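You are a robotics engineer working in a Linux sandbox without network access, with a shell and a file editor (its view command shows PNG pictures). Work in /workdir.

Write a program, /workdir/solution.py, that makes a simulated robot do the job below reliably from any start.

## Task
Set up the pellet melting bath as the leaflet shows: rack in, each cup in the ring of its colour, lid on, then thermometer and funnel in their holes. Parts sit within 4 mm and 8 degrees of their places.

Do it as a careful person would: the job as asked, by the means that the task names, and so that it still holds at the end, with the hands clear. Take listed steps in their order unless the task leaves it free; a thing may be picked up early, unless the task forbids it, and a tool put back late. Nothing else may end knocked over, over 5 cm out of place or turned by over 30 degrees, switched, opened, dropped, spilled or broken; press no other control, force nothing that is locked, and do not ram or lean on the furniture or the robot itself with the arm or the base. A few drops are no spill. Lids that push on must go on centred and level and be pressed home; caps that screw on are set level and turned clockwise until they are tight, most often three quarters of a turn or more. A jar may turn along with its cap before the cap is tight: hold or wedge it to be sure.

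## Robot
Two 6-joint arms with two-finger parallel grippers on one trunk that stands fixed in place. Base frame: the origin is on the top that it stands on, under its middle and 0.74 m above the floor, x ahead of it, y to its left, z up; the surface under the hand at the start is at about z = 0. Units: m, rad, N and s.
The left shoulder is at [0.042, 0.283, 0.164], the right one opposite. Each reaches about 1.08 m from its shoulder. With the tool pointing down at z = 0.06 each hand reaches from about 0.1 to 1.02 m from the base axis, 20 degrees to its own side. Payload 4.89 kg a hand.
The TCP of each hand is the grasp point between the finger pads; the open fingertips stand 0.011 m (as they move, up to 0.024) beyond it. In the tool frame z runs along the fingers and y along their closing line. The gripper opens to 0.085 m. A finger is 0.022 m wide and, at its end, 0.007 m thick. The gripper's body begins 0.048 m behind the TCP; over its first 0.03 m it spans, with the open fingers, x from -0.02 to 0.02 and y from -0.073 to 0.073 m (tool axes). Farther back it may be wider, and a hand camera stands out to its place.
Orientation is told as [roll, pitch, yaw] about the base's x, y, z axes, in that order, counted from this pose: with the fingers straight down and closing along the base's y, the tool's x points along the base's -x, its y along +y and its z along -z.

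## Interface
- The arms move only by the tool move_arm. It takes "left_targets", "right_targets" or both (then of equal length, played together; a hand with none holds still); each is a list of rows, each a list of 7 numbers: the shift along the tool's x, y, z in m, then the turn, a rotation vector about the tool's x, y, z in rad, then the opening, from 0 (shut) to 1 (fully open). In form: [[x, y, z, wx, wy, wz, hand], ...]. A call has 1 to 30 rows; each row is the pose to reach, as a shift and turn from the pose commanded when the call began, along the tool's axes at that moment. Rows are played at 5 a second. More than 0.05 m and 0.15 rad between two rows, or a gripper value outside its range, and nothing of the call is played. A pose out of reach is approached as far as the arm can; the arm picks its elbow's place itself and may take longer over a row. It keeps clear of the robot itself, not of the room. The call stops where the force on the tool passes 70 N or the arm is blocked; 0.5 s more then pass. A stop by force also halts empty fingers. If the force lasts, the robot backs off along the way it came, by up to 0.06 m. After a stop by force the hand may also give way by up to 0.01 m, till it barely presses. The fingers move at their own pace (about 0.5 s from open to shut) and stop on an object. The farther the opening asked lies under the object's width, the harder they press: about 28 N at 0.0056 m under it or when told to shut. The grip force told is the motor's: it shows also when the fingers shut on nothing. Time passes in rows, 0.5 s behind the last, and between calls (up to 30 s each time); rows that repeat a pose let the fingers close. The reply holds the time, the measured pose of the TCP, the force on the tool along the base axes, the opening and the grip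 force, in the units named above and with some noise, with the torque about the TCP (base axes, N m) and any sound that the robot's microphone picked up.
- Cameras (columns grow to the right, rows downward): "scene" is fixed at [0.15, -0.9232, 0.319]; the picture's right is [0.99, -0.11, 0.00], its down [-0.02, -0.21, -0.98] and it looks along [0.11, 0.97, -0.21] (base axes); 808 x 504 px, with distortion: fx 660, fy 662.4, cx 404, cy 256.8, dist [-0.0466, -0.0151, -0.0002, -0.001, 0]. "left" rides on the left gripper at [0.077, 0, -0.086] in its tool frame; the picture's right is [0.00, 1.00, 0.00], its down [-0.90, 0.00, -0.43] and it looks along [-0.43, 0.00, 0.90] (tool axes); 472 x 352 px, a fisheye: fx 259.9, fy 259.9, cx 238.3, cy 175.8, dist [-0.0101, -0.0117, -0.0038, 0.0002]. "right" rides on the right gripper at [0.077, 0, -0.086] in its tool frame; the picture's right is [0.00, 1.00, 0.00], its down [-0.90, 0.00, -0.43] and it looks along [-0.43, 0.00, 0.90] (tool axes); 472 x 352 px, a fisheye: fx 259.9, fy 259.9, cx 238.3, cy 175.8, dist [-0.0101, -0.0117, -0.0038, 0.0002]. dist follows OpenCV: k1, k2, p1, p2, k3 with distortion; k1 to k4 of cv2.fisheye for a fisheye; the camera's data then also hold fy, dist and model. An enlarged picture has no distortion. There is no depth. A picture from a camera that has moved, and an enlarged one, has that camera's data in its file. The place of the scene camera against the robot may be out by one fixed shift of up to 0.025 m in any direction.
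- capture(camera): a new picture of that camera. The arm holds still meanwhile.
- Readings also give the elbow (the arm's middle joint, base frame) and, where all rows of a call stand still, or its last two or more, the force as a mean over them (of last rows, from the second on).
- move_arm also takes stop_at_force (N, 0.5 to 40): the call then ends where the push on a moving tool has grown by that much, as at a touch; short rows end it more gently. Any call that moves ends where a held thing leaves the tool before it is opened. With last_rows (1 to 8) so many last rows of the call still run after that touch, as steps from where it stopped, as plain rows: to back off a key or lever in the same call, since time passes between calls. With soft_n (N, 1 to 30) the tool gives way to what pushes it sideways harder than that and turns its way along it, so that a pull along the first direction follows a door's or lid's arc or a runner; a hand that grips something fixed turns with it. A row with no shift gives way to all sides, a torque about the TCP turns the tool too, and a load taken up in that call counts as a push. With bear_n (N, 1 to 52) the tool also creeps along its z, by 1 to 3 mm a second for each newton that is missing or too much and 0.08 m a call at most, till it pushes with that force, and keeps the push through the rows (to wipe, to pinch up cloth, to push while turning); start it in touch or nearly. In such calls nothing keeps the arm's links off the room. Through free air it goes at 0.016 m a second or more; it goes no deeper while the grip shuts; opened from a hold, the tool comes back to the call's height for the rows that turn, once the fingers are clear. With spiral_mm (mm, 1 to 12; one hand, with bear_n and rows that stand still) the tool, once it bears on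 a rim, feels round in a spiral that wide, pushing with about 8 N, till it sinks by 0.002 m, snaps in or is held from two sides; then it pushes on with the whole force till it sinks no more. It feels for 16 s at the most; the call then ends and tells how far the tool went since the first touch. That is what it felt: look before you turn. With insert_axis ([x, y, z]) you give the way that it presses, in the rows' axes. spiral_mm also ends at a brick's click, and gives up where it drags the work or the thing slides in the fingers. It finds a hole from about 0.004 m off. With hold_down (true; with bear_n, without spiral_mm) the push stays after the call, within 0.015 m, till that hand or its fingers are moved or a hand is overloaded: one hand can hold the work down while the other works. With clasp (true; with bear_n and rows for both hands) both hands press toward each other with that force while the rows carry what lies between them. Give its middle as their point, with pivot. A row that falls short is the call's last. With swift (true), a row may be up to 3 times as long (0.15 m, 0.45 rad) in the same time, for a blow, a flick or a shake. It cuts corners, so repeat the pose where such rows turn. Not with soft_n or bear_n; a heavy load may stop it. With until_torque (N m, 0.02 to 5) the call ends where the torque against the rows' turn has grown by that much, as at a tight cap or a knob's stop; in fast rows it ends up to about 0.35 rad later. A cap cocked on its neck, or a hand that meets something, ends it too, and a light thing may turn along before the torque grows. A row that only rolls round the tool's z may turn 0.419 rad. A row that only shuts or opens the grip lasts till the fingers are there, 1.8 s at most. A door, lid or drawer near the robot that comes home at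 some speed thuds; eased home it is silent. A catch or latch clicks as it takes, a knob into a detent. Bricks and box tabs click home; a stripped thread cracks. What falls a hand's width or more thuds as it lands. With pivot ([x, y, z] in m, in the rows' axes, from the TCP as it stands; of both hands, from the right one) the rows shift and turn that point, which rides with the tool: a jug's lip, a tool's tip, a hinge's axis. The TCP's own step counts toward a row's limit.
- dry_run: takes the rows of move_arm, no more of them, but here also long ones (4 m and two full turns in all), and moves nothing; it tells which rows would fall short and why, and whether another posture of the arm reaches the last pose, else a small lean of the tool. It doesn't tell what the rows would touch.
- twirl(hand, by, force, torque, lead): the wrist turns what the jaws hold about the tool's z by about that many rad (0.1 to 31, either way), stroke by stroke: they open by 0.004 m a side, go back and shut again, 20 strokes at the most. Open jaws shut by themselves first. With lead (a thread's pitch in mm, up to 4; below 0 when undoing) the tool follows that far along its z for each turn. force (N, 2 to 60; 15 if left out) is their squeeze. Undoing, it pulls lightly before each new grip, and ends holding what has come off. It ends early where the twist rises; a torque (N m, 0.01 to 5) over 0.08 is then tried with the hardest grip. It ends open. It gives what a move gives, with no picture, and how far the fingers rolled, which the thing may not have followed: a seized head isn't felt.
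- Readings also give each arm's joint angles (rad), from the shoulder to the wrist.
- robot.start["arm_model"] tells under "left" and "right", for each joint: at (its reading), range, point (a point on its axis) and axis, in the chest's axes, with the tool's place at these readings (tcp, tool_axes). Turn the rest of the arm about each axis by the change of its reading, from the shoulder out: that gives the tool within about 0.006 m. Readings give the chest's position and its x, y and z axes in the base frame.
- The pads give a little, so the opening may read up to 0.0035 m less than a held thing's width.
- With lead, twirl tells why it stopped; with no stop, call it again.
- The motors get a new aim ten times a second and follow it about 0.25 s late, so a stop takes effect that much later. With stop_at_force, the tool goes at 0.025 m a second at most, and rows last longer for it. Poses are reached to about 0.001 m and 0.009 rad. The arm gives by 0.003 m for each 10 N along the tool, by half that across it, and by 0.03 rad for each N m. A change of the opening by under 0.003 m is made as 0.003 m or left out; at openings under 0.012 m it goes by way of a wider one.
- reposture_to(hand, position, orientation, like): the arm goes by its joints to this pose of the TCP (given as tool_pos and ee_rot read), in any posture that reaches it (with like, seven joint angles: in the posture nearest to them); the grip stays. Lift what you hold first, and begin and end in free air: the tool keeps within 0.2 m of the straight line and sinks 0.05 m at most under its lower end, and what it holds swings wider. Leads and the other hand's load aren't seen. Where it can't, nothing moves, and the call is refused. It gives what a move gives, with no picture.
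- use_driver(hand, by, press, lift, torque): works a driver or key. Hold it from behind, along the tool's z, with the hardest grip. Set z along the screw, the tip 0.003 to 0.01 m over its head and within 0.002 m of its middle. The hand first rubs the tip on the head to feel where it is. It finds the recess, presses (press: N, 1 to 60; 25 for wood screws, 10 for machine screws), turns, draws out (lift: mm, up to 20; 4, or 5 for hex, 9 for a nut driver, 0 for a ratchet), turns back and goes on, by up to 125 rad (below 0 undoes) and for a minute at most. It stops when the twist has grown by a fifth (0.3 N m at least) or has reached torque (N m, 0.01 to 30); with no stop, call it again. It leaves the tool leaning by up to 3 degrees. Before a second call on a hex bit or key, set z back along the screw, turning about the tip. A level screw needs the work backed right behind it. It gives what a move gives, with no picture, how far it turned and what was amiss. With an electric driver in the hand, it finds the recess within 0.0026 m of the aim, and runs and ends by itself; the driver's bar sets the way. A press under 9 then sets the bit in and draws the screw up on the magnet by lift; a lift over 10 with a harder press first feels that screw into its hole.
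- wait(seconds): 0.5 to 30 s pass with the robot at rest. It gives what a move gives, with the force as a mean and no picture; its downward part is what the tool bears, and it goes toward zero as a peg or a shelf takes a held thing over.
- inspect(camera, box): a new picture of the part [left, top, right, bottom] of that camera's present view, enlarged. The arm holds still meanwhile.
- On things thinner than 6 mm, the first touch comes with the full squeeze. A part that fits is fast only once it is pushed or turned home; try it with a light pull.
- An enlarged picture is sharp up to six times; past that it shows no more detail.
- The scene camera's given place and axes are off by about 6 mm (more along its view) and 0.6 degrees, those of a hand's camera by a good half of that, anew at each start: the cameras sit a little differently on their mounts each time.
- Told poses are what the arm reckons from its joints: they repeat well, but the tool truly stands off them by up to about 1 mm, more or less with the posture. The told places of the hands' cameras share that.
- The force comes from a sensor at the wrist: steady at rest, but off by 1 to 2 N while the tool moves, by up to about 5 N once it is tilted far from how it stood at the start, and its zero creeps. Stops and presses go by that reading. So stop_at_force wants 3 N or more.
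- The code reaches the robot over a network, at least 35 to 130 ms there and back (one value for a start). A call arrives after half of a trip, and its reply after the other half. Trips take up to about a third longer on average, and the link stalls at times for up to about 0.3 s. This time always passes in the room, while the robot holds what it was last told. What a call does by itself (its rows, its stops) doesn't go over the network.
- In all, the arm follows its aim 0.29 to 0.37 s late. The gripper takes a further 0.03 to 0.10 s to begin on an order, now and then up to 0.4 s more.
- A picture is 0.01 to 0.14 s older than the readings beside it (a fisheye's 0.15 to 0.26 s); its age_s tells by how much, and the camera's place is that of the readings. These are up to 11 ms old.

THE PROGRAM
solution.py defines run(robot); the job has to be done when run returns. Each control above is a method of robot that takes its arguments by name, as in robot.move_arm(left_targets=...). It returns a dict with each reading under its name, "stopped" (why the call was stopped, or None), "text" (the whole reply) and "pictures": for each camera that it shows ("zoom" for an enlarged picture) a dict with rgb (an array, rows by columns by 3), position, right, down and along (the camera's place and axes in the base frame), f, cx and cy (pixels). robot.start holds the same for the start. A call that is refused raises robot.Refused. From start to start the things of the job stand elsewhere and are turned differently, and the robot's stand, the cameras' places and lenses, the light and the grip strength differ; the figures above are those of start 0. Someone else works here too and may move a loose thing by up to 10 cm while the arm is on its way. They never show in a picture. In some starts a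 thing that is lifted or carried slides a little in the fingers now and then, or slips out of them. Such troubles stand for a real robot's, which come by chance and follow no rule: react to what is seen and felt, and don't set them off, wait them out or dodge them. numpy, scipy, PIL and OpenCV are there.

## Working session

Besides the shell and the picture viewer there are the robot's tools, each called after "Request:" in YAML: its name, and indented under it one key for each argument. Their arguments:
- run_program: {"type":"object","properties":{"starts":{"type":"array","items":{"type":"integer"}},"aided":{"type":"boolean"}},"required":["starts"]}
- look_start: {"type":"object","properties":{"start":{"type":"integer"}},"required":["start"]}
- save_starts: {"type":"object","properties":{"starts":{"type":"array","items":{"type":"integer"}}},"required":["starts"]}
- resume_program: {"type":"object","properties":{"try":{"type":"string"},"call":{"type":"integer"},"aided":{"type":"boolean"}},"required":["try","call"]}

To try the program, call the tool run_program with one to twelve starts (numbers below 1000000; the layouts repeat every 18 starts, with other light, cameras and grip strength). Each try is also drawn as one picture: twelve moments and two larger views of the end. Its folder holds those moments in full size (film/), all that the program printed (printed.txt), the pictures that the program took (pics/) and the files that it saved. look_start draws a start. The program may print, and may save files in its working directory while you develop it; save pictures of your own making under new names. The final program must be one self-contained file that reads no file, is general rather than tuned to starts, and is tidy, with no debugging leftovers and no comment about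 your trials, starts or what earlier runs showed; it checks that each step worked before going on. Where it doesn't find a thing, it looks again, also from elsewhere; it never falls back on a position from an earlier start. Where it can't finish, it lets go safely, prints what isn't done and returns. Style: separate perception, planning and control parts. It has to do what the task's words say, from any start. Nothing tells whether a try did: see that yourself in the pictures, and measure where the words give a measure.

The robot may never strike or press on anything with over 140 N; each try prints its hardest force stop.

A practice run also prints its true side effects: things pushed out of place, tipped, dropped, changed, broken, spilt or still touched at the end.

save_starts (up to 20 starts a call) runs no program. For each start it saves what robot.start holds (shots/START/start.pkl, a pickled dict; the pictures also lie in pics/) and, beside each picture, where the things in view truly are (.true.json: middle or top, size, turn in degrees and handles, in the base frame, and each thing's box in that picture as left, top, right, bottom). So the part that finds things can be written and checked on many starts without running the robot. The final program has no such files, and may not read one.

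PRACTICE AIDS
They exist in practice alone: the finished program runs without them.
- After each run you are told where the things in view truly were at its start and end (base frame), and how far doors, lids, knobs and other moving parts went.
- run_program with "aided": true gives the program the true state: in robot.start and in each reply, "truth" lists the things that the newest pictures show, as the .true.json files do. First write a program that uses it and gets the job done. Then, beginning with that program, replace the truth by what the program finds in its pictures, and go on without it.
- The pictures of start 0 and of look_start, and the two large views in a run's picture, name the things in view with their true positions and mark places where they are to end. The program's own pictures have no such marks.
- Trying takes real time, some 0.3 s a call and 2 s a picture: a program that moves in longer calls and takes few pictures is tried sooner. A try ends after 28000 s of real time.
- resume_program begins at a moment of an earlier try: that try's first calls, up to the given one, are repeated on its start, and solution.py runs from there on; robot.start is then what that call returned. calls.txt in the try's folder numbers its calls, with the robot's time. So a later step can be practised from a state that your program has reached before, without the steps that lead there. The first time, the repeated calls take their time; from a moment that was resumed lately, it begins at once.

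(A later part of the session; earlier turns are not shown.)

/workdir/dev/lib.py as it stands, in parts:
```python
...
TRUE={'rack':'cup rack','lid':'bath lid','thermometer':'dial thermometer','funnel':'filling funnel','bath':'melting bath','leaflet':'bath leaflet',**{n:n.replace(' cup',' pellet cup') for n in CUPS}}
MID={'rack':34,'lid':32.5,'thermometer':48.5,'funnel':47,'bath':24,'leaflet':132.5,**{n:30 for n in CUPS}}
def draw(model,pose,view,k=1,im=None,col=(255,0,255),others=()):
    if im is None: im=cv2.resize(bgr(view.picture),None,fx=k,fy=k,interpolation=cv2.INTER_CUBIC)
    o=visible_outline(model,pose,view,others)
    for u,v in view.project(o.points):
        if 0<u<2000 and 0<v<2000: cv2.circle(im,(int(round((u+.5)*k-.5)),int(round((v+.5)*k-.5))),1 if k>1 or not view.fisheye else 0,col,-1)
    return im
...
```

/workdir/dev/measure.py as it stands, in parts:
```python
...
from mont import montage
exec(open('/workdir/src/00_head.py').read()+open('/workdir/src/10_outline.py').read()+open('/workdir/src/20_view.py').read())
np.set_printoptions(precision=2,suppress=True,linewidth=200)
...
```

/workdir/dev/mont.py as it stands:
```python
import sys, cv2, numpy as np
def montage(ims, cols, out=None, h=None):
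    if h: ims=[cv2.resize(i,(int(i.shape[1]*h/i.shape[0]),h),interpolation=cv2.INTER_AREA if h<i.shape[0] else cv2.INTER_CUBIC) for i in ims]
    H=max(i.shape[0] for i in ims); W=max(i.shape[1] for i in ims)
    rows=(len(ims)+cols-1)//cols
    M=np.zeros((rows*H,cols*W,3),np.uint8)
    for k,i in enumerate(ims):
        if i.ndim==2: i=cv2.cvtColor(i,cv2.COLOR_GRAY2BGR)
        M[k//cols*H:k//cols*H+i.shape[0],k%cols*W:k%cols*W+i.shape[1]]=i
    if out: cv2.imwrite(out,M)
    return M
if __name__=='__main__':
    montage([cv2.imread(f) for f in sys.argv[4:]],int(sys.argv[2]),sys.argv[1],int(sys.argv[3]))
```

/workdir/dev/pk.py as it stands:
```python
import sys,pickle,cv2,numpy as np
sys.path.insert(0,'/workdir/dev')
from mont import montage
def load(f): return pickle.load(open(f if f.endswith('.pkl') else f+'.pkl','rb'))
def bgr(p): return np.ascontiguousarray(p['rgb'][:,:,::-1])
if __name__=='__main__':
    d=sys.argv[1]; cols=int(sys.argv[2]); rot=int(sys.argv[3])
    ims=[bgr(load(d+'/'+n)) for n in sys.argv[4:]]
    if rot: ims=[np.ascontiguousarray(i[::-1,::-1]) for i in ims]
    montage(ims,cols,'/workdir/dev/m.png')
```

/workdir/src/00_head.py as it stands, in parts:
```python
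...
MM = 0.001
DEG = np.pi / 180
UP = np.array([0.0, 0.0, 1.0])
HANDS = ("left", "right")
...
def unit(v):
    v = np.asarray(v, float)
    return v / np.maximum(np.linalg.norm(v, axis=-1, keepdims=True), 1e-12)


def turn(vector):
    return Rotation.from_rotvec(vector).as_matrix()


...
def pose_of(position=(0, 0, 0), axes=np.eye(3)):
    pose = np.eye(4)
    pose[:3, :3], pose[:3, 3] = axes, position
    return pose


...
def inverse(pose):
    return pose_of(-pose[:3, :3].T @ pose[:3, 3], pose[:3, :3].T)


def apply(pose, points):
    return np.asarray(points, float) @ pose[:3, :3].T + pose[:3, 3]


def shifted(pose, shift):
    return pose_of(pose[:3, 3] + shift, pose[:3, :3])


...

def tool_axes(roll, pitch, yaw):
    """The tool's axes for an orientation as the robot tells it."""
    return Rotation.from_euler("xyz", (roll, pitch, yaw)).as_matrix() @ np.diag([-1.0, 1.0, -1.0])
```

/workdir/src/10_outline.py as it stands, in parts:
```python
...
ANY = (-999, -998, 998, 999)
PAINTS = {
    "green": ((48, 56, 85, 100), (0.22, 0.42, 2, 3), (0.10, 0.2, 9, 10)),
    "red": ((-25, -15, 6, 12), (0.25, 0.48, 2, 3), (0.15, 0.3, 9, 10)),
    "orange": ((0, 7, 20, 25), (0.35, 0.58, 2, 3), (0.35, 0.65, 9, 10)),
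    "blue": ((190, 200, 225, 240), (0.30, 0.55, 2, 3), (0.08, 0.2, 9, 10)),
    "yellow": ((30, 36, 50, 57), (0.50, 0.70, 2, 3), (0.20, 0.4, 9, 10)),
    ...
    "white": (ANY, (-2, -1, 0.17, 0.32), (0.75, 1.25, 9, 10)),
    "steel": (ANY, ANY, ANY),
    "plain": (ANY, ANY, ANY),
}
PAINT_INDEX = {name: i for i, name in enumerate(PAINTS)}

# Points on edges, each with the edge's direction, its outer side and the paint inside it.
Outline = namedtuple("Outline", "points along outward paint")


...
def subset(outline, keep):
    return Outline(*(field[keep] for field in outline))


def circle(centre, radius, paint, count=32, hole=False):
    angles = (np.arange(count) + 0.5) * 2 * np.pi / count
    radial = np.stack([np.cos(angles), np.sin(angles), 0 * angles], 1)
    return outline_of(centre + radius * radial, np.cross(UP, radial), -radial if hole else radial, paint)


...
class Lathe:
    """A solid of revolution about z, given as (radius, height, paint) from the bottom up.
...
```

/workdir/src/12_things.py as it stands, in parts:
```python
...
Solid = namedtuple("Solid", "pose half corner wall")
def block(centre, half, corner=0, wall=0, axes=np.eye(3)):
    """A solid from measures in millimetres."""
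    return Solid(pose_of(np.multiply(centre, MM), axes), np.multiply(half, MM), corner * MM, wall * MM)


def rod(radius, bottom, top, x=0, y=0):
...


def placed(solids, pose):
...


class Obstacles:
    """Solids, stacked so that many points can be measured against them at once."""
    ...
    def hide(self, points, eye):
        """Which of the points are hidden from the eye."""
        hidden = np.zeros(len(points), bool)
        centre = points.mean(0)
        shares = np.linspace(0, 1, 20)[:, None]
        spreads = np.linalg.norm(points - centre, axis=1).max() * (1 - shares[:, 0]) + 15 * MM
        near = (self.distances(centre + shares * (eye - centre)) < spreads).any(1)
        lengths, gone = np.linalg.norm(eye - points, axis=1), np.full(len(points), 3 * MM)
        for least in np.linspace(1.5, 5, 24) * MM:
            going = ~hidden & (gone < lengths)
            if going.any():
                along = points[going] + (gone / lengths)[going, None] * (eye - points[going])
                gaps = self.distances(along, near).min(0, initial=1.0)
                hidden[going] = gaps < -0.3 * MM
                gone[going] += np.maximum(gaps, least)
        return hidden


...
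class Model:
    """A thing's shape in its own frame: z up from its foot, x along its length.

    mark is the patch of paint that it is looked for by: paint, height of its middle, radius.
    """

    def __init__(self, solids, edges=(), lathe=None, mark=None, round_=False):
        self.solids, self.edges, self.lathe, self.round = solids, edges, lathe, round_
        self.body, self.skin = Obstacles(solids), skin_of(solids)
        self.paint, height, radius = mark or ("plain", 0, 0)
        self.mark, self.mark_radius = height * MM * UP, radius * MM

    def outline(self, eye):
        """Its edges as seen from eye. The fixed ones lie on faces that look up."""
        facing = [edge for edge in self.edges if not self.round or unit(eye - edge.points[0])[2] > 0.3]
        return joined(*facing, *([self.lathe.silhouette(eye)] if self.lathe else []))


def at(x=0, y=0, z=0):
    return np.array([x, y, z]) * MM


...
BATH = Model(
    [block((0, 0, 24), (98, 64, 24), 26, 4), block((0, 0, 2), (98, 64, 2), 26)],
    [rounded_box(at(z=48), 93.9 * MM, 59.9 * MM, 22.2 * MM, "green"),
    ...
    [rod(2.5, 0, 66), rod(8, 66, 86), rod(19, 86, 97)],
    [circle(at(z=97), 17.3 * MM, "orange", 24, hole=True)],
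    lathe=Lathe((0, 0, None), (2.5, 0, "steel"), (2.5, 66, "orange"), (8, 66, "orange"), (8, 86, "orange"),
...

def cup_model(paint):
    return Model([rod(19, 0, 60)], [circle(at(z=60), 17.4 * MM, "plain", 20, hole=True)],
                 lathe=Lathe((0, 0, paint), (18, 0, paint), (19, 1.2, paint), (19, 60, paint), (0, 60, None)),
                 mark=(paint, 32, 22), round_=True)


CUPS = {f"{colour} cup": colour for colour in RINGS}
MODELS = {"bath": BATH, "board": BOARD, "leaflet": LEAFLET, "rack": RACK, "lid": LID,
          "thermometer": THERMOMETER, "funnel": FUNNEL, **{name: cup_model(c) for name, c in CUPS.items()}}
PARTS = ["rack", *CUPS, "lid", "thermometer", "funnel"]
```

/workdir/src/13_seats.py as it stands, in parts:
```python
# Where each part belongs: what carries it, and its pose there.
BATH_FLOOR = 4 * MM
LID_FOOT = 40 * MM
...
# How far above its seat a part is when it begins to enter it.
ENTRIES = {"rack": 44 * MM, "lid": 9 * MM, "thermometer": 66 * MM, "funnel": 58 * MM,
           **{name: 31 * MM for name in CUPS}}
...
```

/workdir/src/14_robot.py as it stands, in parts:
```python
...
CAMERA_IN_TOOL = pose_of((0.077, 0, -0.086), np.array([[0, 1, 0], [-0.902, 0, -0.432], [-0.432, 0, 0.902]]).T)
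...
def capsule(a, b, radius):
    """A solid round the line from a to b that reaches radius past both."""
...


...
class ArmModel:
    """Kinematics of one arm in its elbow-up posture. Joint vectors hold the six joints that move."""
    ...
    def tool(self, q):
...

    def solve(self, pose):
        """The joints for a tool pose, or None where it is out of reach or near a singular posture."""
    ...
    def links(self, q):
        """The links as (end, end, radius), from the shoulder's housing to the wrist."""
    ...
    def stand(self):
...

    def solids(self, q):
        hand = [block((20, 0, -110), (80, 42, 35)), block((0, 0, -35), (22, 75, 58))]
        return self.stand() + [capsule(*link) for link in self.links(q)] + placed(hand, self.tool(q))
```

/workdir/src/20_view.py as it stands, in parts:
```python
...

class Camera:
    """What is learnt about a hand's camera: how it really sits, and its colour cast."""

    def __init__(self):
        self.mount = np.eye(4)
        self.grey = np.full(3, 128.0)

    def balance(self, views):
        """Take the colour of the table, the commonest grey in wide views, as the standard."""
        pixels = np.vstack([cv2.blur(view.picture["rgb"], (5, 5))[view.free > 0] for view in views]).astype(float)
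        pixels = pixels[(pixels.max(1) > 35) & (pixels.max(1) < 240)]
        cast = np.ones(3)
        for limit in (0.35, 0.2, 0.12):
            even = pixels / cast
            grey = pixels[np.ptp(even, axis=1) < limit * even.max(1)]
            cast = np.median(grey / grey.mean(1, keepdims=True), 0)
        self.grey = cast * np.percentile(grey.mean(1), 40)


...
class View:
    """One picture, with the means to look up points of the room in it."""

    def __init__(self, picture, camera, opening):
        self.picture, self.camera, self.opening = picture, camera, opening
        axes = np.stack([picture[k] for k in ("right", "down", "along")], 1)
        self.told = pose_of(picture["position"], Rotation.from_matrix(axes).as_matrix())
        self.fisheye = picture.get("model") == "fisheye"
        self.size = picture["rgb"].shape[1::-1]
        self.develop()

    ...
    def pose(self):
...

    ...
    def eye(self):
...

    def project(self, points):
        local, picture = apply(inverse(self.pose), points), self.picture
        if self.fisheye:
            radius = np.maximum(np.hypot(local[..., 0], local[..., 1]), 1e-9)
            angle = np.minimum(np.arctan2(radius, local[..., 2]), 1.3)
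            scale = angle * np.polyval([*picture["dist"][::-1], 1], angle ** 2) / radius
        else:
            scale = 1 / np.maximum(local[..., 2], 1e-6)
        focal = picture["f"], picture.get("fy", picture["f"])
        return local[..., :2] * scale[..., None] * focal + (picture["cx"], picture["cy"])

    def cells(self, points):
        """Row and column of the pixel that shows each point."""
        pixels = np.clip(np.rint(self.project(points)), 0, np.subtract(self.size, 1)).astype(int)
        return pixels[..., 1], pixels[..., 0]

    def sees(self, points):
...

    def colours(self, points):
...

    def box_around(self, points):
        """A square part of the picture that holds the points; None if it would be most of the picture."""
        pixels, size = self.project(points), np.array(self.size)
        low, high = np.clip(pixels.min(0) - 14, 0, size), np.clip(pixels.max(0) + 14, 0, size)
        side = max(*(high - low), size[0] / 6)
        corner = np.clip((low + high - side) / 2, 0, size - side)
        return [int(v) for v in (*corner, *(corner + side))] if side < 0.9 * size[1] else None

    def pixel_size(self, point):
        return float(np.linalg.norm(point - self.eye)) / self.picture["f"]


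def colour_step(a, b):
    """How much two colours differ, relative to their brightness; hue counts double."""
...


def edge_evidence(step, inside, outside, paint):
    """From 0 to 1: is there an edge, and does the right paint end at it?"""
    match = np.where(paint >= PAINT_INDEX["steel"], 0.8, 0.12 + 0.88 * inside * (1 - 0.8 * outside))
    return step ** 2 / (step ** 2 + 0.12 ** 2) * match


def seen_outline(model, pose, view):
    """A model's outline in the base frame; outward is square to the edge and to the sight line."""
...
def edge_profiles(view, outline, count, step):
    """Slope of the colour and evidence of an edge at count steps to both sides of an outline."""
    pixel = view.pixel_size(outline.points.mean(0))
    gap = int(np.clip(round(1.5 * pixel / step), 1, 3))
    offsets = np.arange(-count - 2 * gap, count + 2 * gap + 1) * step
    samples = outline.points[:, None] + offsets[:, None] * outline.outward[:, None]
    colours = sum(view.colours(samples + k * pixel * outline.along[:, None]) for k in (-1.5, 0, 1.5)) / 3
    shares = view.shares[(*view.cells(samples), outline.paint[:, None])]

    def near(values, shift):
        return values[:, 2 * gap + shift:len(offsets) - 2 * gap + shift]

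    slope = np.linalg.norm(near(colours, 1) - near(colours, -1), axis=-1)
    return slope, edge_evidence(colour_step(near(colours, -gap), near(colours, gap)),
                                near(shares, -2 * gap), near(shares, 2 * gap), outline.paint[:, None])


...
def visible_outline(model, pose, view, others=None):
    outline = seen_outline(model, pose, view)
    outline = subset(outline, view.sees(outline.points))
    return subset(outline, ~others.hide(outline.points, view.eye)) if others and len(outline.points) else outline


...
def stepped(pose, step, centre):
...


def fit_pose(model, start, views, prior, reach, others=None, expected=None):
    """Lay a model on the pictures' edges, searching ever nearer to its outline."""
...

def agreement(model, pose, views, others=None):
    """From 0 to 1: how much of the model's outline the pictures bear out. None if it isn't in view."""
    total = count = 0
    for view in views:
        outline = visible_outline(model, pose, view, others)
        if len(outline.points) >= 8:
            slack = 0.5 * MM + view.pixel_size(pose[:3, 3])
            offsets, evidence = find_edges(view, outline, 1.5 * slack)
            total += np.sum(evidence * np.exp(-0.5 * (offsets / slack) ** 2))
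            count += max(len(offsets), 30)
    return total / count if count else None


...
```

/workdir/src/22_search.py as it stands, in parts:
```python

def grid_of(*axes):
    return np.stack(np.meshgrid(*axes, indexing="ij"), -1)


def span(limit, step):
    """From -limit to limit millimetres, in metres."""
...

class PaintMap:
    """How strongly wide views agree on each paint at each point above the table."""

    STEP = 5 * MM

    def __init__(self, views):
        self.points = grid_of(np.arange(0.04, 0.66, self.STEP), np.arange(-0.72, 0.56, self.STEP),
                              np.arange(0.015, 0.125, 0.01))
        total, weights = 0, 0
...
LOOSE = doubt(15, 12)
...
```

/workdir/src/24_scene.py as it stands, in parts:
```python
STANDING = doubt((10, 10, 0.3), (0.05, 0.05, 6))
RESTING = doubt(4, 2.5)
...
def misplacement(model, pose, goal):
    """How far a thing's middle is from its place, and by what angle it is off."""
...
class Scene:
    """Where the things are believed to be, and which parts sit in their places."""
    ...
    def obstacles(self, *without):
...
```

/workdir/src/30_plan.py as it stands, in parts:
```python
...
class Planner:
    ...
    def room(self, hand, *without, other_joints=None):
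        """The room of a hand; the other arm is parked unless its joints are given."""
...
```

```bash
cd /workdir && cat >> dev/lib.py <<'E'
class Run:
    def __init__(s,d):
        s.d=d if d.startswith('runs') else glob.glob(f'/workdir/runs/{d}*')[0]; D=pickle.load(open(s.d+'/views.p','rb')); s.recs={r['call']:r for r in D['views']}
        s.cams={h:Camera() for h in HANDS}
        for h in HANDS: s.cams[h].mount,s.cams[h].grey=D['cams'][h]
        s.files=sorted([f for f in glob.glob(s.d+'/pics/*.png') if not os.path.basename(f).startswith('000_')],key=lambda f:int(os.path.basename(f).split('_')[0]))
        s.file={c:f for c,f in zip(sorted(s.recs),s.files)}
    def view(s,c):
        r=s.recs[c]; v=View(dict(r['pic'],rgb=cv2.imread(s.file[c])[:,:,::-1]),s.cams[r['hand']],r['opening']); v.rec=r; v.call=c; return v
    def scene(s,c):
        sc=Scene(); sc.poses=dict(s.recs[c]['poses']); sc.seated=set(s.recs[c]['seated']); return sc
    def true_pose(s,c,n,like=None):
        t=s.recs[c]['truth'][TRUE[n]]; ax=like[:3,:3] if like is not None and t['tilt']>1 else turn(t['yaw']*DEG*UP)
        return pose_of(np.array(t['centre'])-ax@(0,0,MID[n]*MM),ax)
def label(im,t): cv2.putText(im,str(t),(4,16),0,.5,(0,0,0),3); cv2.putText(im,str(t),(4,16),0,.5,(0,255,255),1); return im
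E
cat > dev/show.py <<'E'
exec(open('/workdir/dev/lib.py').read())
R=Run(sys.argv[1]); ims=[]
for a in sys.argv[3:]:
    c,*n=a.split(':'); v=R.view(int(c)); im=bgr(v.picture).copy()
    for k in n:
        k=[m for m in MODELS if m.startswith(k)][0]; im=draw(MODELS[k],v.rec['poses'][k],v,1,im,others=R.scene(v.call).obstacles(k))
    ims.append(label(im,c))
montage(ims,int(sys.argv[2]),'/workdir/dev/m.png')
E
python - <<'E'
exec(open('/workdir/dev/lib.py').read())
R=Run('009'); print(len(R.recs),len(R.files))
print([(c,r['why'][-1][:6],r['pic'].get('model','z')[0]) for c,r in R.recs.items() if c<20 or 404<c<412 or 464<c<484])
E
python dev/show.py 009 4 6 9 12 15 407 411 468 476 480 483 288 351
```

```text
319 319
[(6, 'wide_v', 'f'), (7, 'wide_v', 'z'), (9, 'wide_v', 'f'), (10, 'wide_v', 'z'), (13, 'wide_v', 'f'), (14, 'wide_v', 'z'), (16, 'wide_v', 'f'), (17, 'wide_v', 'z'), (19, 'calibr', 'f'), (406, 'look_a', 'f'), (407, 'look_a', 'z'), (408, 'look_a', 'z'), (410, 'look_a', 'f'), (411, 'look_a', 'z'), (467, 'pick', 'f'), (468, 'pick', 'z'), (475, 'look_a', 'f'), (476, 'look_a', 'z'), (477, 'look_a', 'z'), (479, 'look_a', 'f'), (480, 'look_a', 'z'), (482, 'look_a', 'f'), (483, 'look_a', 'z')]Traceback (most recent call last):
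  File "/workdir/dev/show.py", line 4, in <module>
    c,*n=a.split(':'); v=R.view(int(c)); im=bgr(v.picture).copy()
                         ~~~~~~^^^^^^^^
  File "<string>", line 30, in view
KeyError: 12
```

```bash
cd /workdir && python dev/show.py 009 4 7 10 14 17 407 411 468 476 480 483 288 351
```

```text
(no output)
```

View /workdir/dev/m.png

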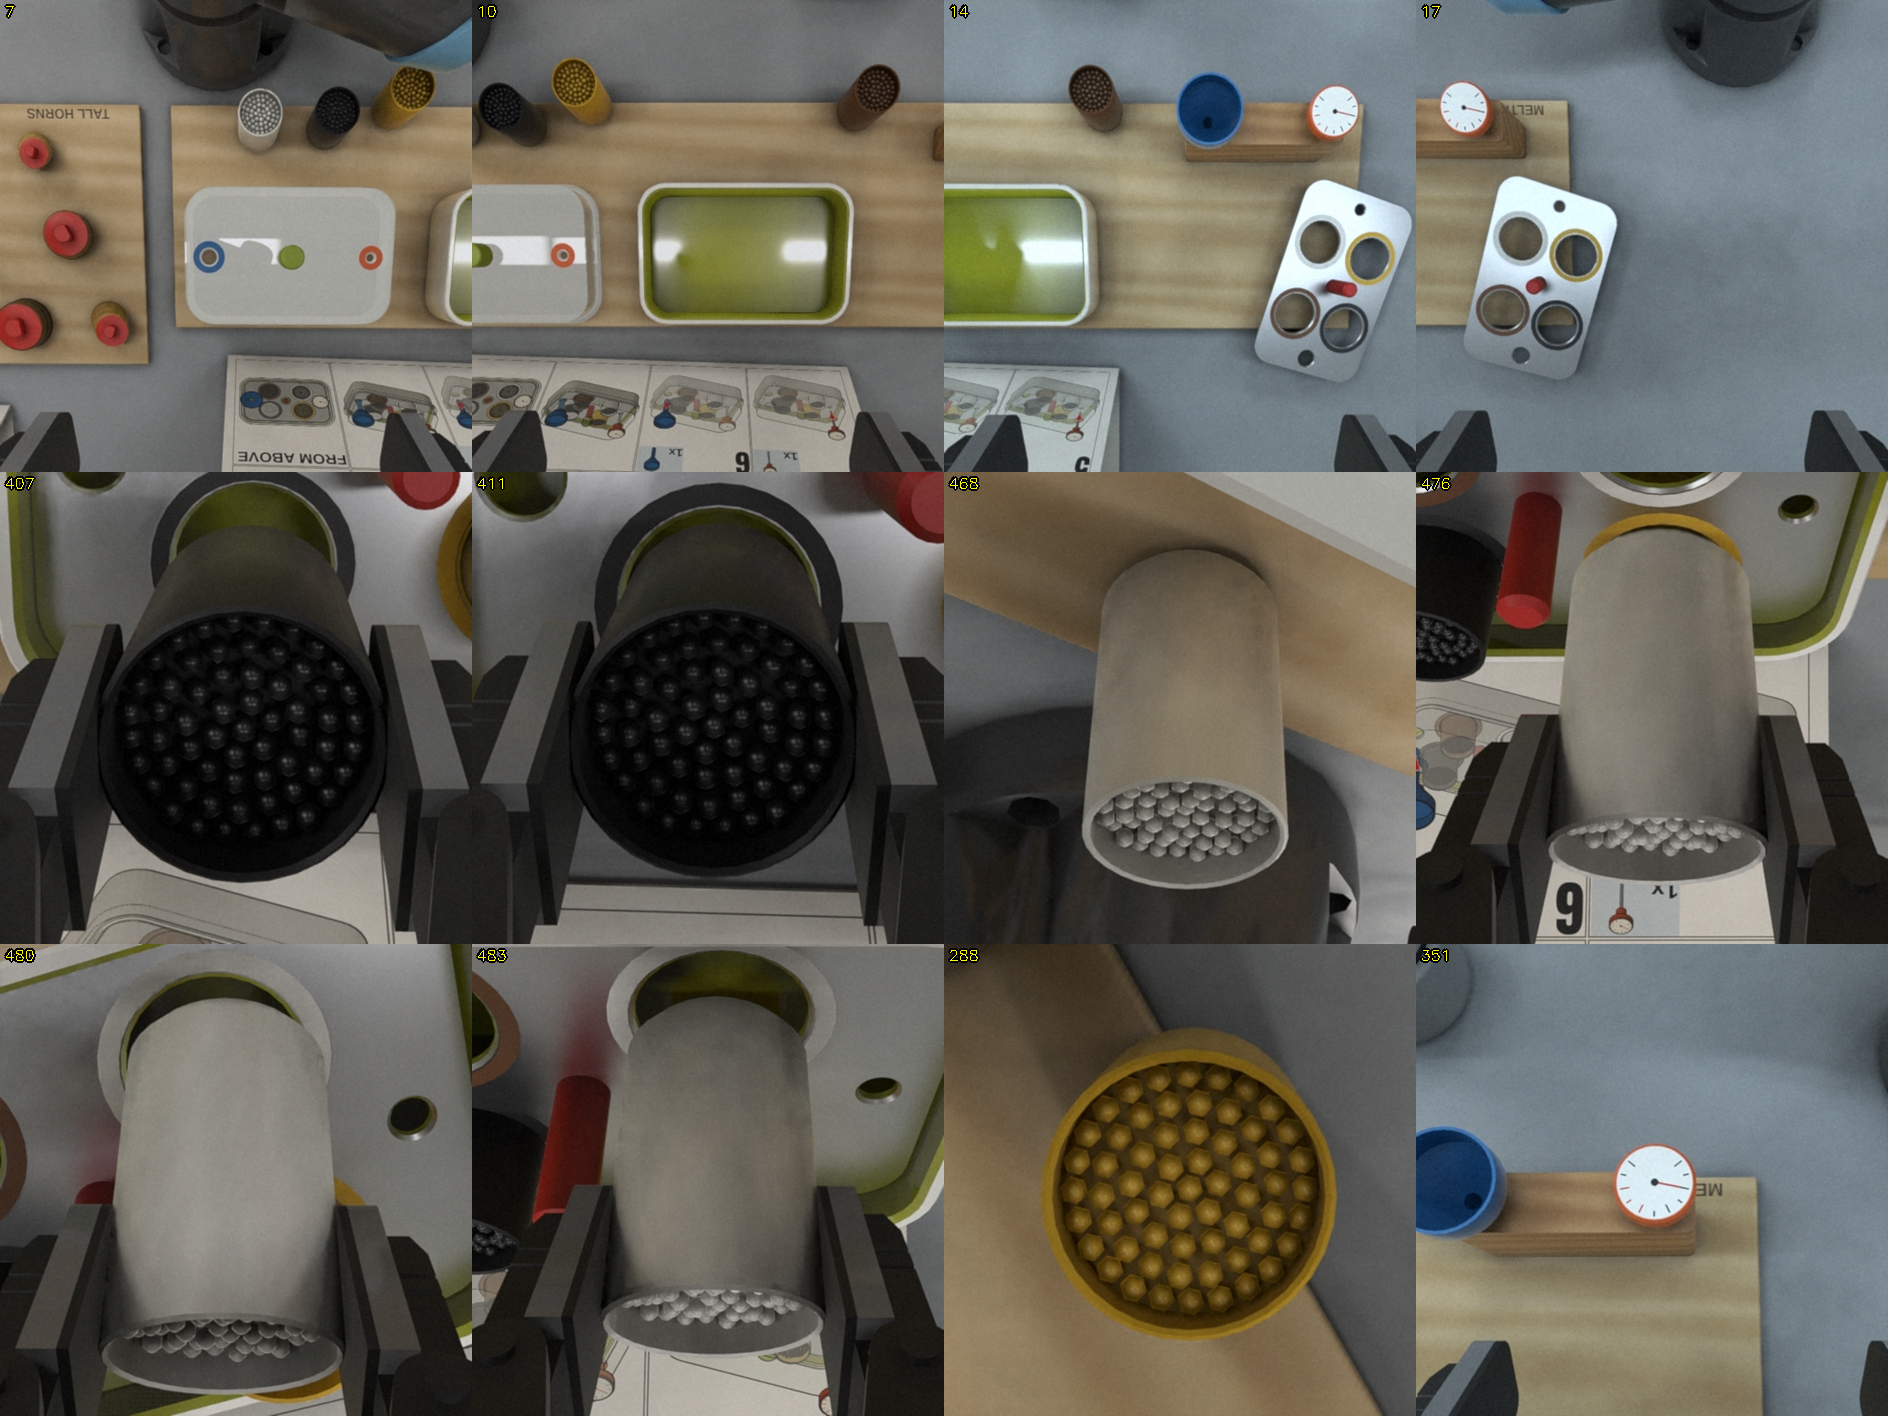

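```bash
cd /workdir && cat > dev/score.py <<'E'
exec(open('/workdir/dev/lib.py').read())
import collections
rng=np.random.default_rng(0); res=collections.defaultdict(list)
for d in sys.argv[1].split(','):
  R=Run(d); seen=collections.Counter()
  for c,r in R.recs.items():
    fish=r['pic'].get('model')=='fisheye'; why=r['why'][-1]; v=None
    for n in sys.argv[2:] and [m for m in MODELS if m.startswith(tuple(sys.argv[2:]))] or PARTS:
        t=r['truth'].get(TRUE[n])
        if not t or t['tilt']>1 or 'bath' not in r['poses']: continue
        key=(n,why,fish,tuple(np.round(r['tool'][:3,3],2)))
        if seen[key] or sum(1 for k in seen if k[:3]==key[:3] and seen[k])>=4: continue
        v=v or R.view(c); p=R.true_pose(c,n); m=MODELS[n]; others=R.scene(c).obstacles(n)
        if len(visible_outline(m,p,v,others).points)<.6*len(seen_outline(m,p,v).points): continue
        seen[key]=1
        q=fit_pose(m,p,[v],STANDING if r['held'] is None else RESTING,3*MM,others); s=agreement(m,q,[v],others) or 0; e=misplacement(m,q,p)
        f=0
        for k in range(4):
            a=stepped(p,np.r_[unit(rng.normal(size=3))*rng.uniform(.008,.022),rng.normal(size=3)*8*DEG],m.mark)
            a=fit_pose(m,a,[v],LOOSE,5*MM,others); g=misplacement(m,a,p)
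            if g[0]>.006 or g[1]>12*DEG: f=max(f,agreement(m,a,[v],others) or 0)
        res[n,'wide' if fish else 'zoom'].append((s,f,e[0]/MM,c))
for k,l in sorted(res.items()):
    a=np.array(l); w=a[np.argsort(a[:,0])[:2],3].astype(int)
    print(f"{k[0]:12s}{k[1]} n={len(a):2d} true min/med {a[:,0].min():.2f} {np.median(a[:,0]):.2f}  false med/max {np.median(a[:,1]):.2f} {a[:,1].max():.2f}  margin min {np.min(a[:,0]-a[:,1]):.2f} err med/max {np.median(a[:,2]):.1f} {a[:,2].max():.1f} worst {w}")
E
export OMP_NUM_THREADS=1 OPENBLAS_NUM_THREADS=1; time python dev/score.py 009; sed -n '100,112p' runs/009_start4/moves.txt | cut -c1-170
```

```text
black cup   wide n=22 true min/med 0.01 0.71  false med/max 0.67 0.89  margin min -0.12 err med/max 1.2 4.2 worst [51 63]
black cup   zoom n=12 true min/med 0.51 0.70  false med/max 0.44 0.80  margin min -0.08 err med/max 1.0 4.7 worst [376 463]
brown cup   wide n=16 true min/med 0.01 0.80  false med/max 0.82 0.88  margin min -0.06 err med/max 2.5 6.1 worst [63 92]
brown cup   zoom n= 4 true min/med 0.72 0.76  false med/max 0.70 0.82  margin min -0.05 err med/max 1.0 1.2 worst [ 80 120]
funnel      wide n= 8 true min/med 0.61 0.69  false med/max 0.78 0.86  margin min -0.21 err med/max 1.1 1.3 worst [79 22]
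funnel      zoom n= 3 true min/med 0.65 0.66  false med/max 0.60 0.79  margin min -0.14 err med/max 0.7 1.0 worst [87 84]
lid         wide n=18 true min/med 0.30 0.69  false med/max 0.31 0.50  margin min -0.02 err med/max 0.9 2.9 worst [99 63]
lid         zoom n= 3 true min/med 0.82 0.83  false med/max 0.34 0.35  margin min 0.47 err med/max 0.5 1.0 worst [77 74]
rack        wide n=16 true min/med 0.46 0.70  false med/max 0.40 0.66  margin min 0.00 err med/max 0.8 2.0 worst [313 239]
rack        zoom n=10 true min/med 0.66 0.78  false med/max 0.35 0.56  margin min 0.23 err med/max 0.6 1.0 worst [158 477]
thermometer wide n= 8 true min/med 0.15 0.27  false med/max 0.16 0.32  margin min -0.07 err med/max 0.7 1.2 worst [86 95]
thermometer zoom n= 6 true min/med 0.33 0.46  false med/max 0.31 0.39  margin min -0.01 err med/max 0.6 0.8 worst [120 123]
white cup   wide n=20 true min/med 0.01 0.28  false med/max 0.24 0.49  margin min -0.09 err med/max 2.4 3.8 worst [ 51 375]
white cup   zoom n=10 true min/med 0.28 0.43  false med/max 0.31 0.77  margin min -0.07 err med/max 0.6 8.0 worst [483  77]
yellow cup  wide n=22 true min/med 0.03 0.69  false med/max 0.65 0.84  margin min -0.14 err med/max 1.3 4.0 worst [63 51]
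yellow cup  zoom n=10 true min/med 0.54 0.69  false med/max 0.40 0.76  margin min -0.12 err med/max 0.9 2.1 worst [113 366]
221 left rows=8 g=85.0 {} -> [0.4105, 0.38, 0.4195] [0.0, 0.0, -0.002] w=0.0853 gf=0.1 F=[0.4, -0.6, -0.5] None 
222 right rows=27 g=85.0 {} -> [0.1969, -0.6297, 0.2594] [-0.002, 0.173, -2.356] w=0.0853 gf=0.0 F=[-1.4, 0.1, -0.3] None 
225 right rows=20 g=85.0 {} -> [0.1907, -0.637, 0.2566] [0.217, 0.002, -0.787] w=0.0853 gf=0.0 F=[-1.6, 0.3, 0.2] None 
226 right rows=20 g=85.0 {} -> [0.1846, -0.642, 0.2541] [0.002, -0.262, 0.785] w=0.0853 gf=0.0 F=[-0.8, 0.1, 1.7] None 
229 right rows=20 g=85.0 {} -> [0.2158, -0.6886, 0.2598] [0.435, -0.009, -0.787] w=0.0853 gf=0.0 F=[-2.4, 0.7, 1.1] None 
230 right rows=20 g=85.0 {} -> [0.2518, -0.7374, 0.2527] [-0.004, 0.614, -2.358] w=0.0853 gf=0.1 F=[-2.3, 1.8, 2.2] None 
233 right rows=17 g=85.0 {} -> [0.2443, -0.7055, 0.2967] [0.401, 0.073, -1.166] w=0.0853 gf=0.1 F=[-1.8, -0.2, 0.8] None 
234 right rows=17 g=85.0 {} -> [0.2366, -0.6694, 0.3357] [0.0, -0.264, 0.003] w=0.0853 gf=0.1 F=[-1.2, -0.7, 0.8] None 
237 right rows=17 g=85.0 {} -> [0.251, -0.6145, 0.3251] [0.402, 0.07, -1.16] w=0.0853 gf=0.1 F=[-1.3, 0.3, 0.8] None 
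238 right rows=17 g=85.0 {} -> [0.2657, -0.561, 0.3274] [-0.004, 0.609, -2.355] w=0.0853 gf=0.1 F=[-1.8, 0.0, 1.2] None 
241 right rows=17 g=85.0 {} -> [0.3507, -0.4311, 0.2848] [0.0, -0.262, -1.576] w=0.0853 gf=0.0 F=[-0.2, -1.3, -0.3] None 
244 right rows=21 g=85.0 {} -> [0.4397, -0.5192, 0.3907] [-0.004, 0.26, -0.002] w=0.0853 gf=0.1 F=[-1.3, -0.1, -1.0] None 
247 right rows=12 g=85.0 {} -> [0.4391, -0.2702, 0.3906] [0.004, 0.309, 0.009] w=0.0853 gf=0.0 F=[-0.8, -0.9, -0.8] None 
real	0m47.978s
user	0m42.962s
sys	0m2.431s
```

```bash
cd /workdir && python - <<'E'
def sub(p,*pairs):
    s=open(p).read()
    for a,b in zip(pairs[::2],pairs[1::2]):
        assert a in s,(p,a)
        s=s.replace(a,b)
    open(p,'w').write(s)
sub('src/13_seats.py','BATH_FLOOR = 4 * MM','BATH_FLOOR = 7 * MM','"rack": 44 * MM','"rack": 41 * MM')
sub('src/10_outline.py','''    "steel": (ANY''','''    "pale": (ANY, (-2, -1, 0.33, 0.5), (0.45, 0.75, 9, 10)),
    "steel": (ANY''',
'''PAINT_INDEX = {name: i for i, name in enumerate(PAINTS)}
''','''PAINT_INDEX = {name: i for i, name in enumerate(PAINTS)}
# How much it speaks against an edge that its paint goes on beyond it; greys are found all over the room.
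EXCLUSIVE = np.array([{"black": 0.4, "white": 0.5, "pale": 0.1, "steel": 0.2, "plain": 0.2}.get(name, 0.8)
                      for name in PAINTS])
''')
sub('src/12_things.py','block((0, 0, 2), (98, 64, 2), 26)','block((0, 0, 3.5), (98, 64, 3.5), 26)',
'[circle(at(z=97), 17.3 * MM, "orange", 24, hole=True)]','[circle(at(z=97), 17.3 * MM, "white", 40)]',
'''def cup_model(paint):
    return Model([rod(19, 0, 60)], [circle(at(z=60), 17.4 * MM, "plain", 20, hole=True)],
                 lathe=Lathe((0, 0, paint), (18, 0, paint), (19, 1.2, paint), (19, 60, paint), (0, 60, None)),
                 mark=(paint, 32, 22), round_=True)
''','''def cup_model(colour):
    paint = "pale" if colour == "white" else colour
    return Model([rod(19, 0, 60)], [circle(at(z=60), 17.4 * MM, "plain", 20, hole=True)],
                 lathe=Lathe((0, 0, paint), (18, 0, paint), (19, 1.2, paint), (19, 60, paint), (0, 60, None)),
                 mark=(colour, 32, 22), round_=True, filled=True)
''',
'''mark=None, round_=False):
        self.solids, self.edges, self.lathe, self.round = solids, edges, lathe, round_
''','''mark=None, round_=False, filled=False):
        self.solids, self.edges, self.lathe, self.round, self.filled = solids, edges, lathe, round_, filled
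''',
'''        lengths, gone =''','''        if not near.any():
            return hidden
        lengths, gone =''',
'''height of its middle, radius.
''','''height of its middle, radius.
    A round thing is the same at every turn about z; a filled one shows pellets at its top.
''')
sub('src/14_robot.py','''    def solids(self, q):
        hand = [block((20, 0, -110), (80, 42, 35)), block((0, 0, -35), (22, 75, 58))]
        return self.stand() + [capsule(*link) for link in self.links(q)] + placed(hand, self.tool(q))
''','''    def solids(self, q, with_hand=True):
        hand = [block((20, 0, -110), (80, 42, 35)), block((0, 0, -35), (22, 75, 58))] if with_hand else []
        return self.stand() + [capsule(*link) for link in self.links(q)] + placed(hand, self.tool(q))
''')
sub('src/20_view.py','''class Camera:
    """What is learnt about a hand's camera: how it really sits, and its colour cast."""

    def __init__(self):
        self.mount = np.eye(4)
        self.grey = np.full(3, 128.0)
''','''def pixels_of(picture, local):
    """Where points in a camera's own frame show in its picture."""
    if picture.get("model") == "fisheye":
        radius = np.maximum(np.hypot(local[..., 0], local[..., 1]), 1e-9)
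        angle = np.minimum(np.arctan2(radius, local[..., 2]), 1.3)
        scale = angle * np.polyval([*picture["dist"][::-1], 1], angle ** 2) / radius
    else:
        scale = 1 / np.maximum(local[..., 2], 1e-6)
    focal = picture["f"], picture.get("fy", picture["f"])
    return local[..., :2] * scale[..., None] * focal + (picture["cx"], picture["cy"])


class Camera:
    """A hand's camera and what is learnt about it: how it really sits, and its colour cast."""

    def __init__(self, picture):
        self.lens = picture
        self.mount = np.eye(4)
        self.grey = np.full(3, 128.0)

    def box_around(self, tool, points):
        """A square part of the picture that holds the points; None if it would be most of the picture."""
        pixels = pixels_of(self.lens, apply(inverse(tool @ CAMERA_IN_TOOL @ self.mount), points))
        size = np.array(self.lens["rgb"].shape[1::-1])
        low, high = np.clip(pixels.min(0) - 14, 0, size), np.clip(pixels.max(0) + 14, 0, size)
        side = max(*(high - low), size[0] / 6)
        corner = np.clip((low + high - side) / 2, 0, size - side)
        return [int(v) for v in (*corner, *(corner + side))] if side < 0.85 * size[1] else None
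''',
'''    def __init__(self, picture, camera, opening):
        self.picture, self.camera, self.opening = picture, camera, opening
''','''    def __init__(self, picture, camera, opening, arms):
        self.picture, self.camera, self.opening, self.arms = picture, camera, opening, arms
''',
'''    match = np.where(paint >= PAINT_INDEX["steel"], 0.8, 0.12 + 0.88 * inside * (1 - 0.8 * outside))
    return step ** 2 / (step ** 2 + 0.12 ** 2) * match''','''    match = 0.12 + 0.88 * inside * (1 - EXCLUSIVE[paint] * outside)
    return step ** 2 / (step ** 2 + 0.1 ** 2) * match''',
'''    return slope, edge_evidence(colour_step(near(colours, -gap), near(colours, gap)),
                                near(shares, -2 * gap), near(shares, 2 * gap), outline.paint[:, None])''',
'''    inside = np.maximum(near(shares, -gap), near(shares, -2 * gap))
    return slope, edge_evidence(colour_step(near(colours, -gap), near(colours, gap)), inside,
                                near(shares, 2 * gap), outline.paint[:, None])''',
'''    return subset(outline, ~others.hide(outline.points, view.eye)) if others and len(outline.points) else outline
''','''    for obstacles in (others, view.arms):
        if obstacles and len(outline.points):
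            outline = subset(outline, ~obstacles.hide(outline.points, view.eye))
    return outline
''',
'''def agreement(''','''def graininess(view, pose, height):
    """From 0 to 1: how much a cup's end at that height looks like pellets. None if the view doesn't tell."""
    centre, outward = apply(pose, height * UP), pose[:3, 2] * (1 if height else -1)
    if unit(view.eye - centre) @ outward < 0.35 or view.pixel_size(centre) > 1.1 * MM or not view.sees(centre):
        return None
    grey = view.colours(apply(pose, grid_of(span(10, 0.7), span(10, 0.7), [height])[:, :, 0])).mean(2)
    bumps = cv2.GaussianBlur(grey, (0, 0), 0.8) - cv2.GaussianBlur(grey, (0, 0), 3)
    return float(np.clip(np.median(np.abs(bumps)) / (0.1 + grey.mean()) / GRAIN, 0, 1))


def filling_match(pose, views):
    """From 0.5 to 1: pellets should show at a cup's top, and none at its foot."""
    tops, feet = ([grain for grain in (graininess(view, pose, height) for view in views) if grain is not None]
                  for height in (60 * MM, 0))
    return 1 - 0.5 * max(1 - max(tops, default=1), min(feet, default=0))


def agreement(''',
'''    return total / count if count else None''','''    return total / count * (filling_match(pose, views) if model.filled else 1) if count else None''',
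'''def pixels_of(''','''GRAIN = 0.02


def pixels_of(''')
s=open('src/20_view.py').read()
a=s.index('    def project(self'); b=s.index('    def cells(')
s=s[:a]+'''    def project(self, points):
        return pixels_of(self.picture, apply(inverse(self.pose), points))

'''+s[b:]
a=s.index('    def box_around(self, points)'); b=s.index('    def pixel_size(')
s=s[:a]+s[b:]
open('src/20_view.py','w').write(s)
s=open('src/22_search.py').read()
a=s.index('def grid_of'); b=s.index('class PaintMap')
g=s[a:b]; open('src/22_search.py','w').write(s[:a]+s[b:])
sub('src/00_head.py','def tool_axes(',g+'def tool_axes(')
sub('dev/lib.py','s.cams={h:Camera() for','s.cams={h:Camera(None) for',"s.cams[r['hand']],r['opening'])","s.cams[r['hand']],r['opening'],r.get('arms') and Obstacles([Solid(*x) for x in r['arms']]) or Obstacles(ARMS[r['hand']].solids(ARMS[r['hand']].solve(r['tool']),False)) )",
'class Run:',"_st=pickle.load(open('/workdir/shots/0/start.pkl','rb')); ARMS={h:ArmModel(_st['arm_model'][h],_st['chest position']) for h in HANDS}\nclass Run:")
E
cat > /tmp/g.py <<'E'
exec(open('/workdir/dev/lib.py').read())
GRAIN=1.; R=Run('009')
for c in (7,10,14,74,77,80,288,376,407,468,476,480,483,463):
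    v=R.view(c); o=[]
    for n in CUPS:
        if TRUE[n] in v.rec['truth']:
            p=R.true_pose(c,n); g=graininess(v,p,.06)
            if g is not None: o.append((n[:3],round(g,3),round(graininess(v,shifted(p,(0.05,0,0)),.06) or 0,3)))
    print(c,o)
E
export OMP_NUM_THREADS=1 OPENBLAS_NUM_THREADS=1; python /tmp/g.py; python dev/score.py 009 | cut -c1-130
```

```text
7 [('yel', 0.091, 0.005), ('bla', 0.058, 0.005), ('whi', 0.064, 0.004)]
10 [('yel', 0.082, 0.007), ('bla', 0.091, 0.005), ('bro', 0.086, 0.005)]
14 [('bro', 0.079, 0.006)]
74 [('whi', 0.078, 0.007)]
77 [('yel', 0.085, 0.016), ('bla', 0.092, 0.009), ('whi', 0.068, 0.006)]
80 [('yel', 0.093, 0.006), ('bro', 0.086, 0.006)]
288 [('yel', 0.121, 0)]
376 [('bla', 0.211, 0)]
407 [('bla', 0.185, 0)]
468 [('whi', 0.097, 0.009)]
476 [('yel', 0.004, 0.004), ('bla', 0.181, 0.034)]
480 [('yel', 0.056, 0), ('whi', 0.03, 0)]
483 [('yel', 0.006, 0)]
463 [('bla', 0.206, 0)]
black cup   wide n=21 true min/med 0.57 0.77  false med/max 0.64 0.90  margin min -0.14 err med/max 1.2 4.2 worst [462 410]
black cup   zoom n=12 true min/med 0.59 0.75  false med/max 0.49 0.84  margin min -0.10 err med/max 0.9 1.8 worst [376 463]
brown cup   wide n=16 true min/med 0.78 0.82  false med/max 0.84 0.90  margin min -0.08 err med/max 2.3 6.1 worst [92 95]
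brown cup   zoom n= 4 true min/med 0.76 0.79  false med/max 0.74 0.84  margin min -0.04 err med/max 1.0 1.2 worst [ 80 120]
funnel      wide n= 8 true min/med 0.63 0.71  false med/max 0.78 0.87  margin min -0.19 err med/max 1.1 1.3 worst [79 22]
funnel      zoom n= 3 true min/med 0.66 0.67  false med/max 0.83 0.85  margin min -0.19 err med/max 0.8 0.9 worst [ 87 120]
lid         wide n=18 true min/med 0.47 0.79  false med/max 0.32 0.48  margin min -0.01 err med/max 0.9 2.7 worst [63 83]
lid         zoom n= 3 true min/med 0.87 0.88  false med/max 0.54 0.66  margin min 0.22 err med/max 0.5 1.0 worst [77 74]
rack        wide n=15 true min/med 0.69 0.77  false med/max 0.42 0.63  margin min 0.09 err med/max 0.9 2.3 worst [239 194]
rack        zoom n=10 true min/med 0.71 0.81  false med/max 0.40 0.49  margin min 0.30 err med/max 0.6 1.0 worst [158 477]
thermometer wide n= 8 true min/med 0.41 0.56  false med/max 0.33 0.55  margin min 0.02 err med/max 0.9 1.0 worst [86 95]
thermometer zoom n= 6 true min/med 0.62 0.70  false med/max 0.18 0.40  margin min 0.22 err med/max 0.5 0.8 worst [ 87 120]
white cup   wide n=20 true min/med 0.49 0.65  false med/max 0.57 0.74  margin min -0.05 err med/max 1.8 4.2 worst [63 26]
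white cup   zoom n=10 true min/med 0.55 0.73  false med/max 0.56 0.80  margin min -0.04 err med/max 0.6 3.3 worst [483  68]
yellow cup  wide n=21 true min/med 0.57 0.73  false med/max 0.73 0.90  margin min -0.14 err med/max 1.2 3.8 worst [365 361]
yellow cup  zoom n=10 true min/med 0.57 0.70  false med/max 0.61 0.79  margin min -0.11 err med/max 1.1 3.3 worst [113 366]
```

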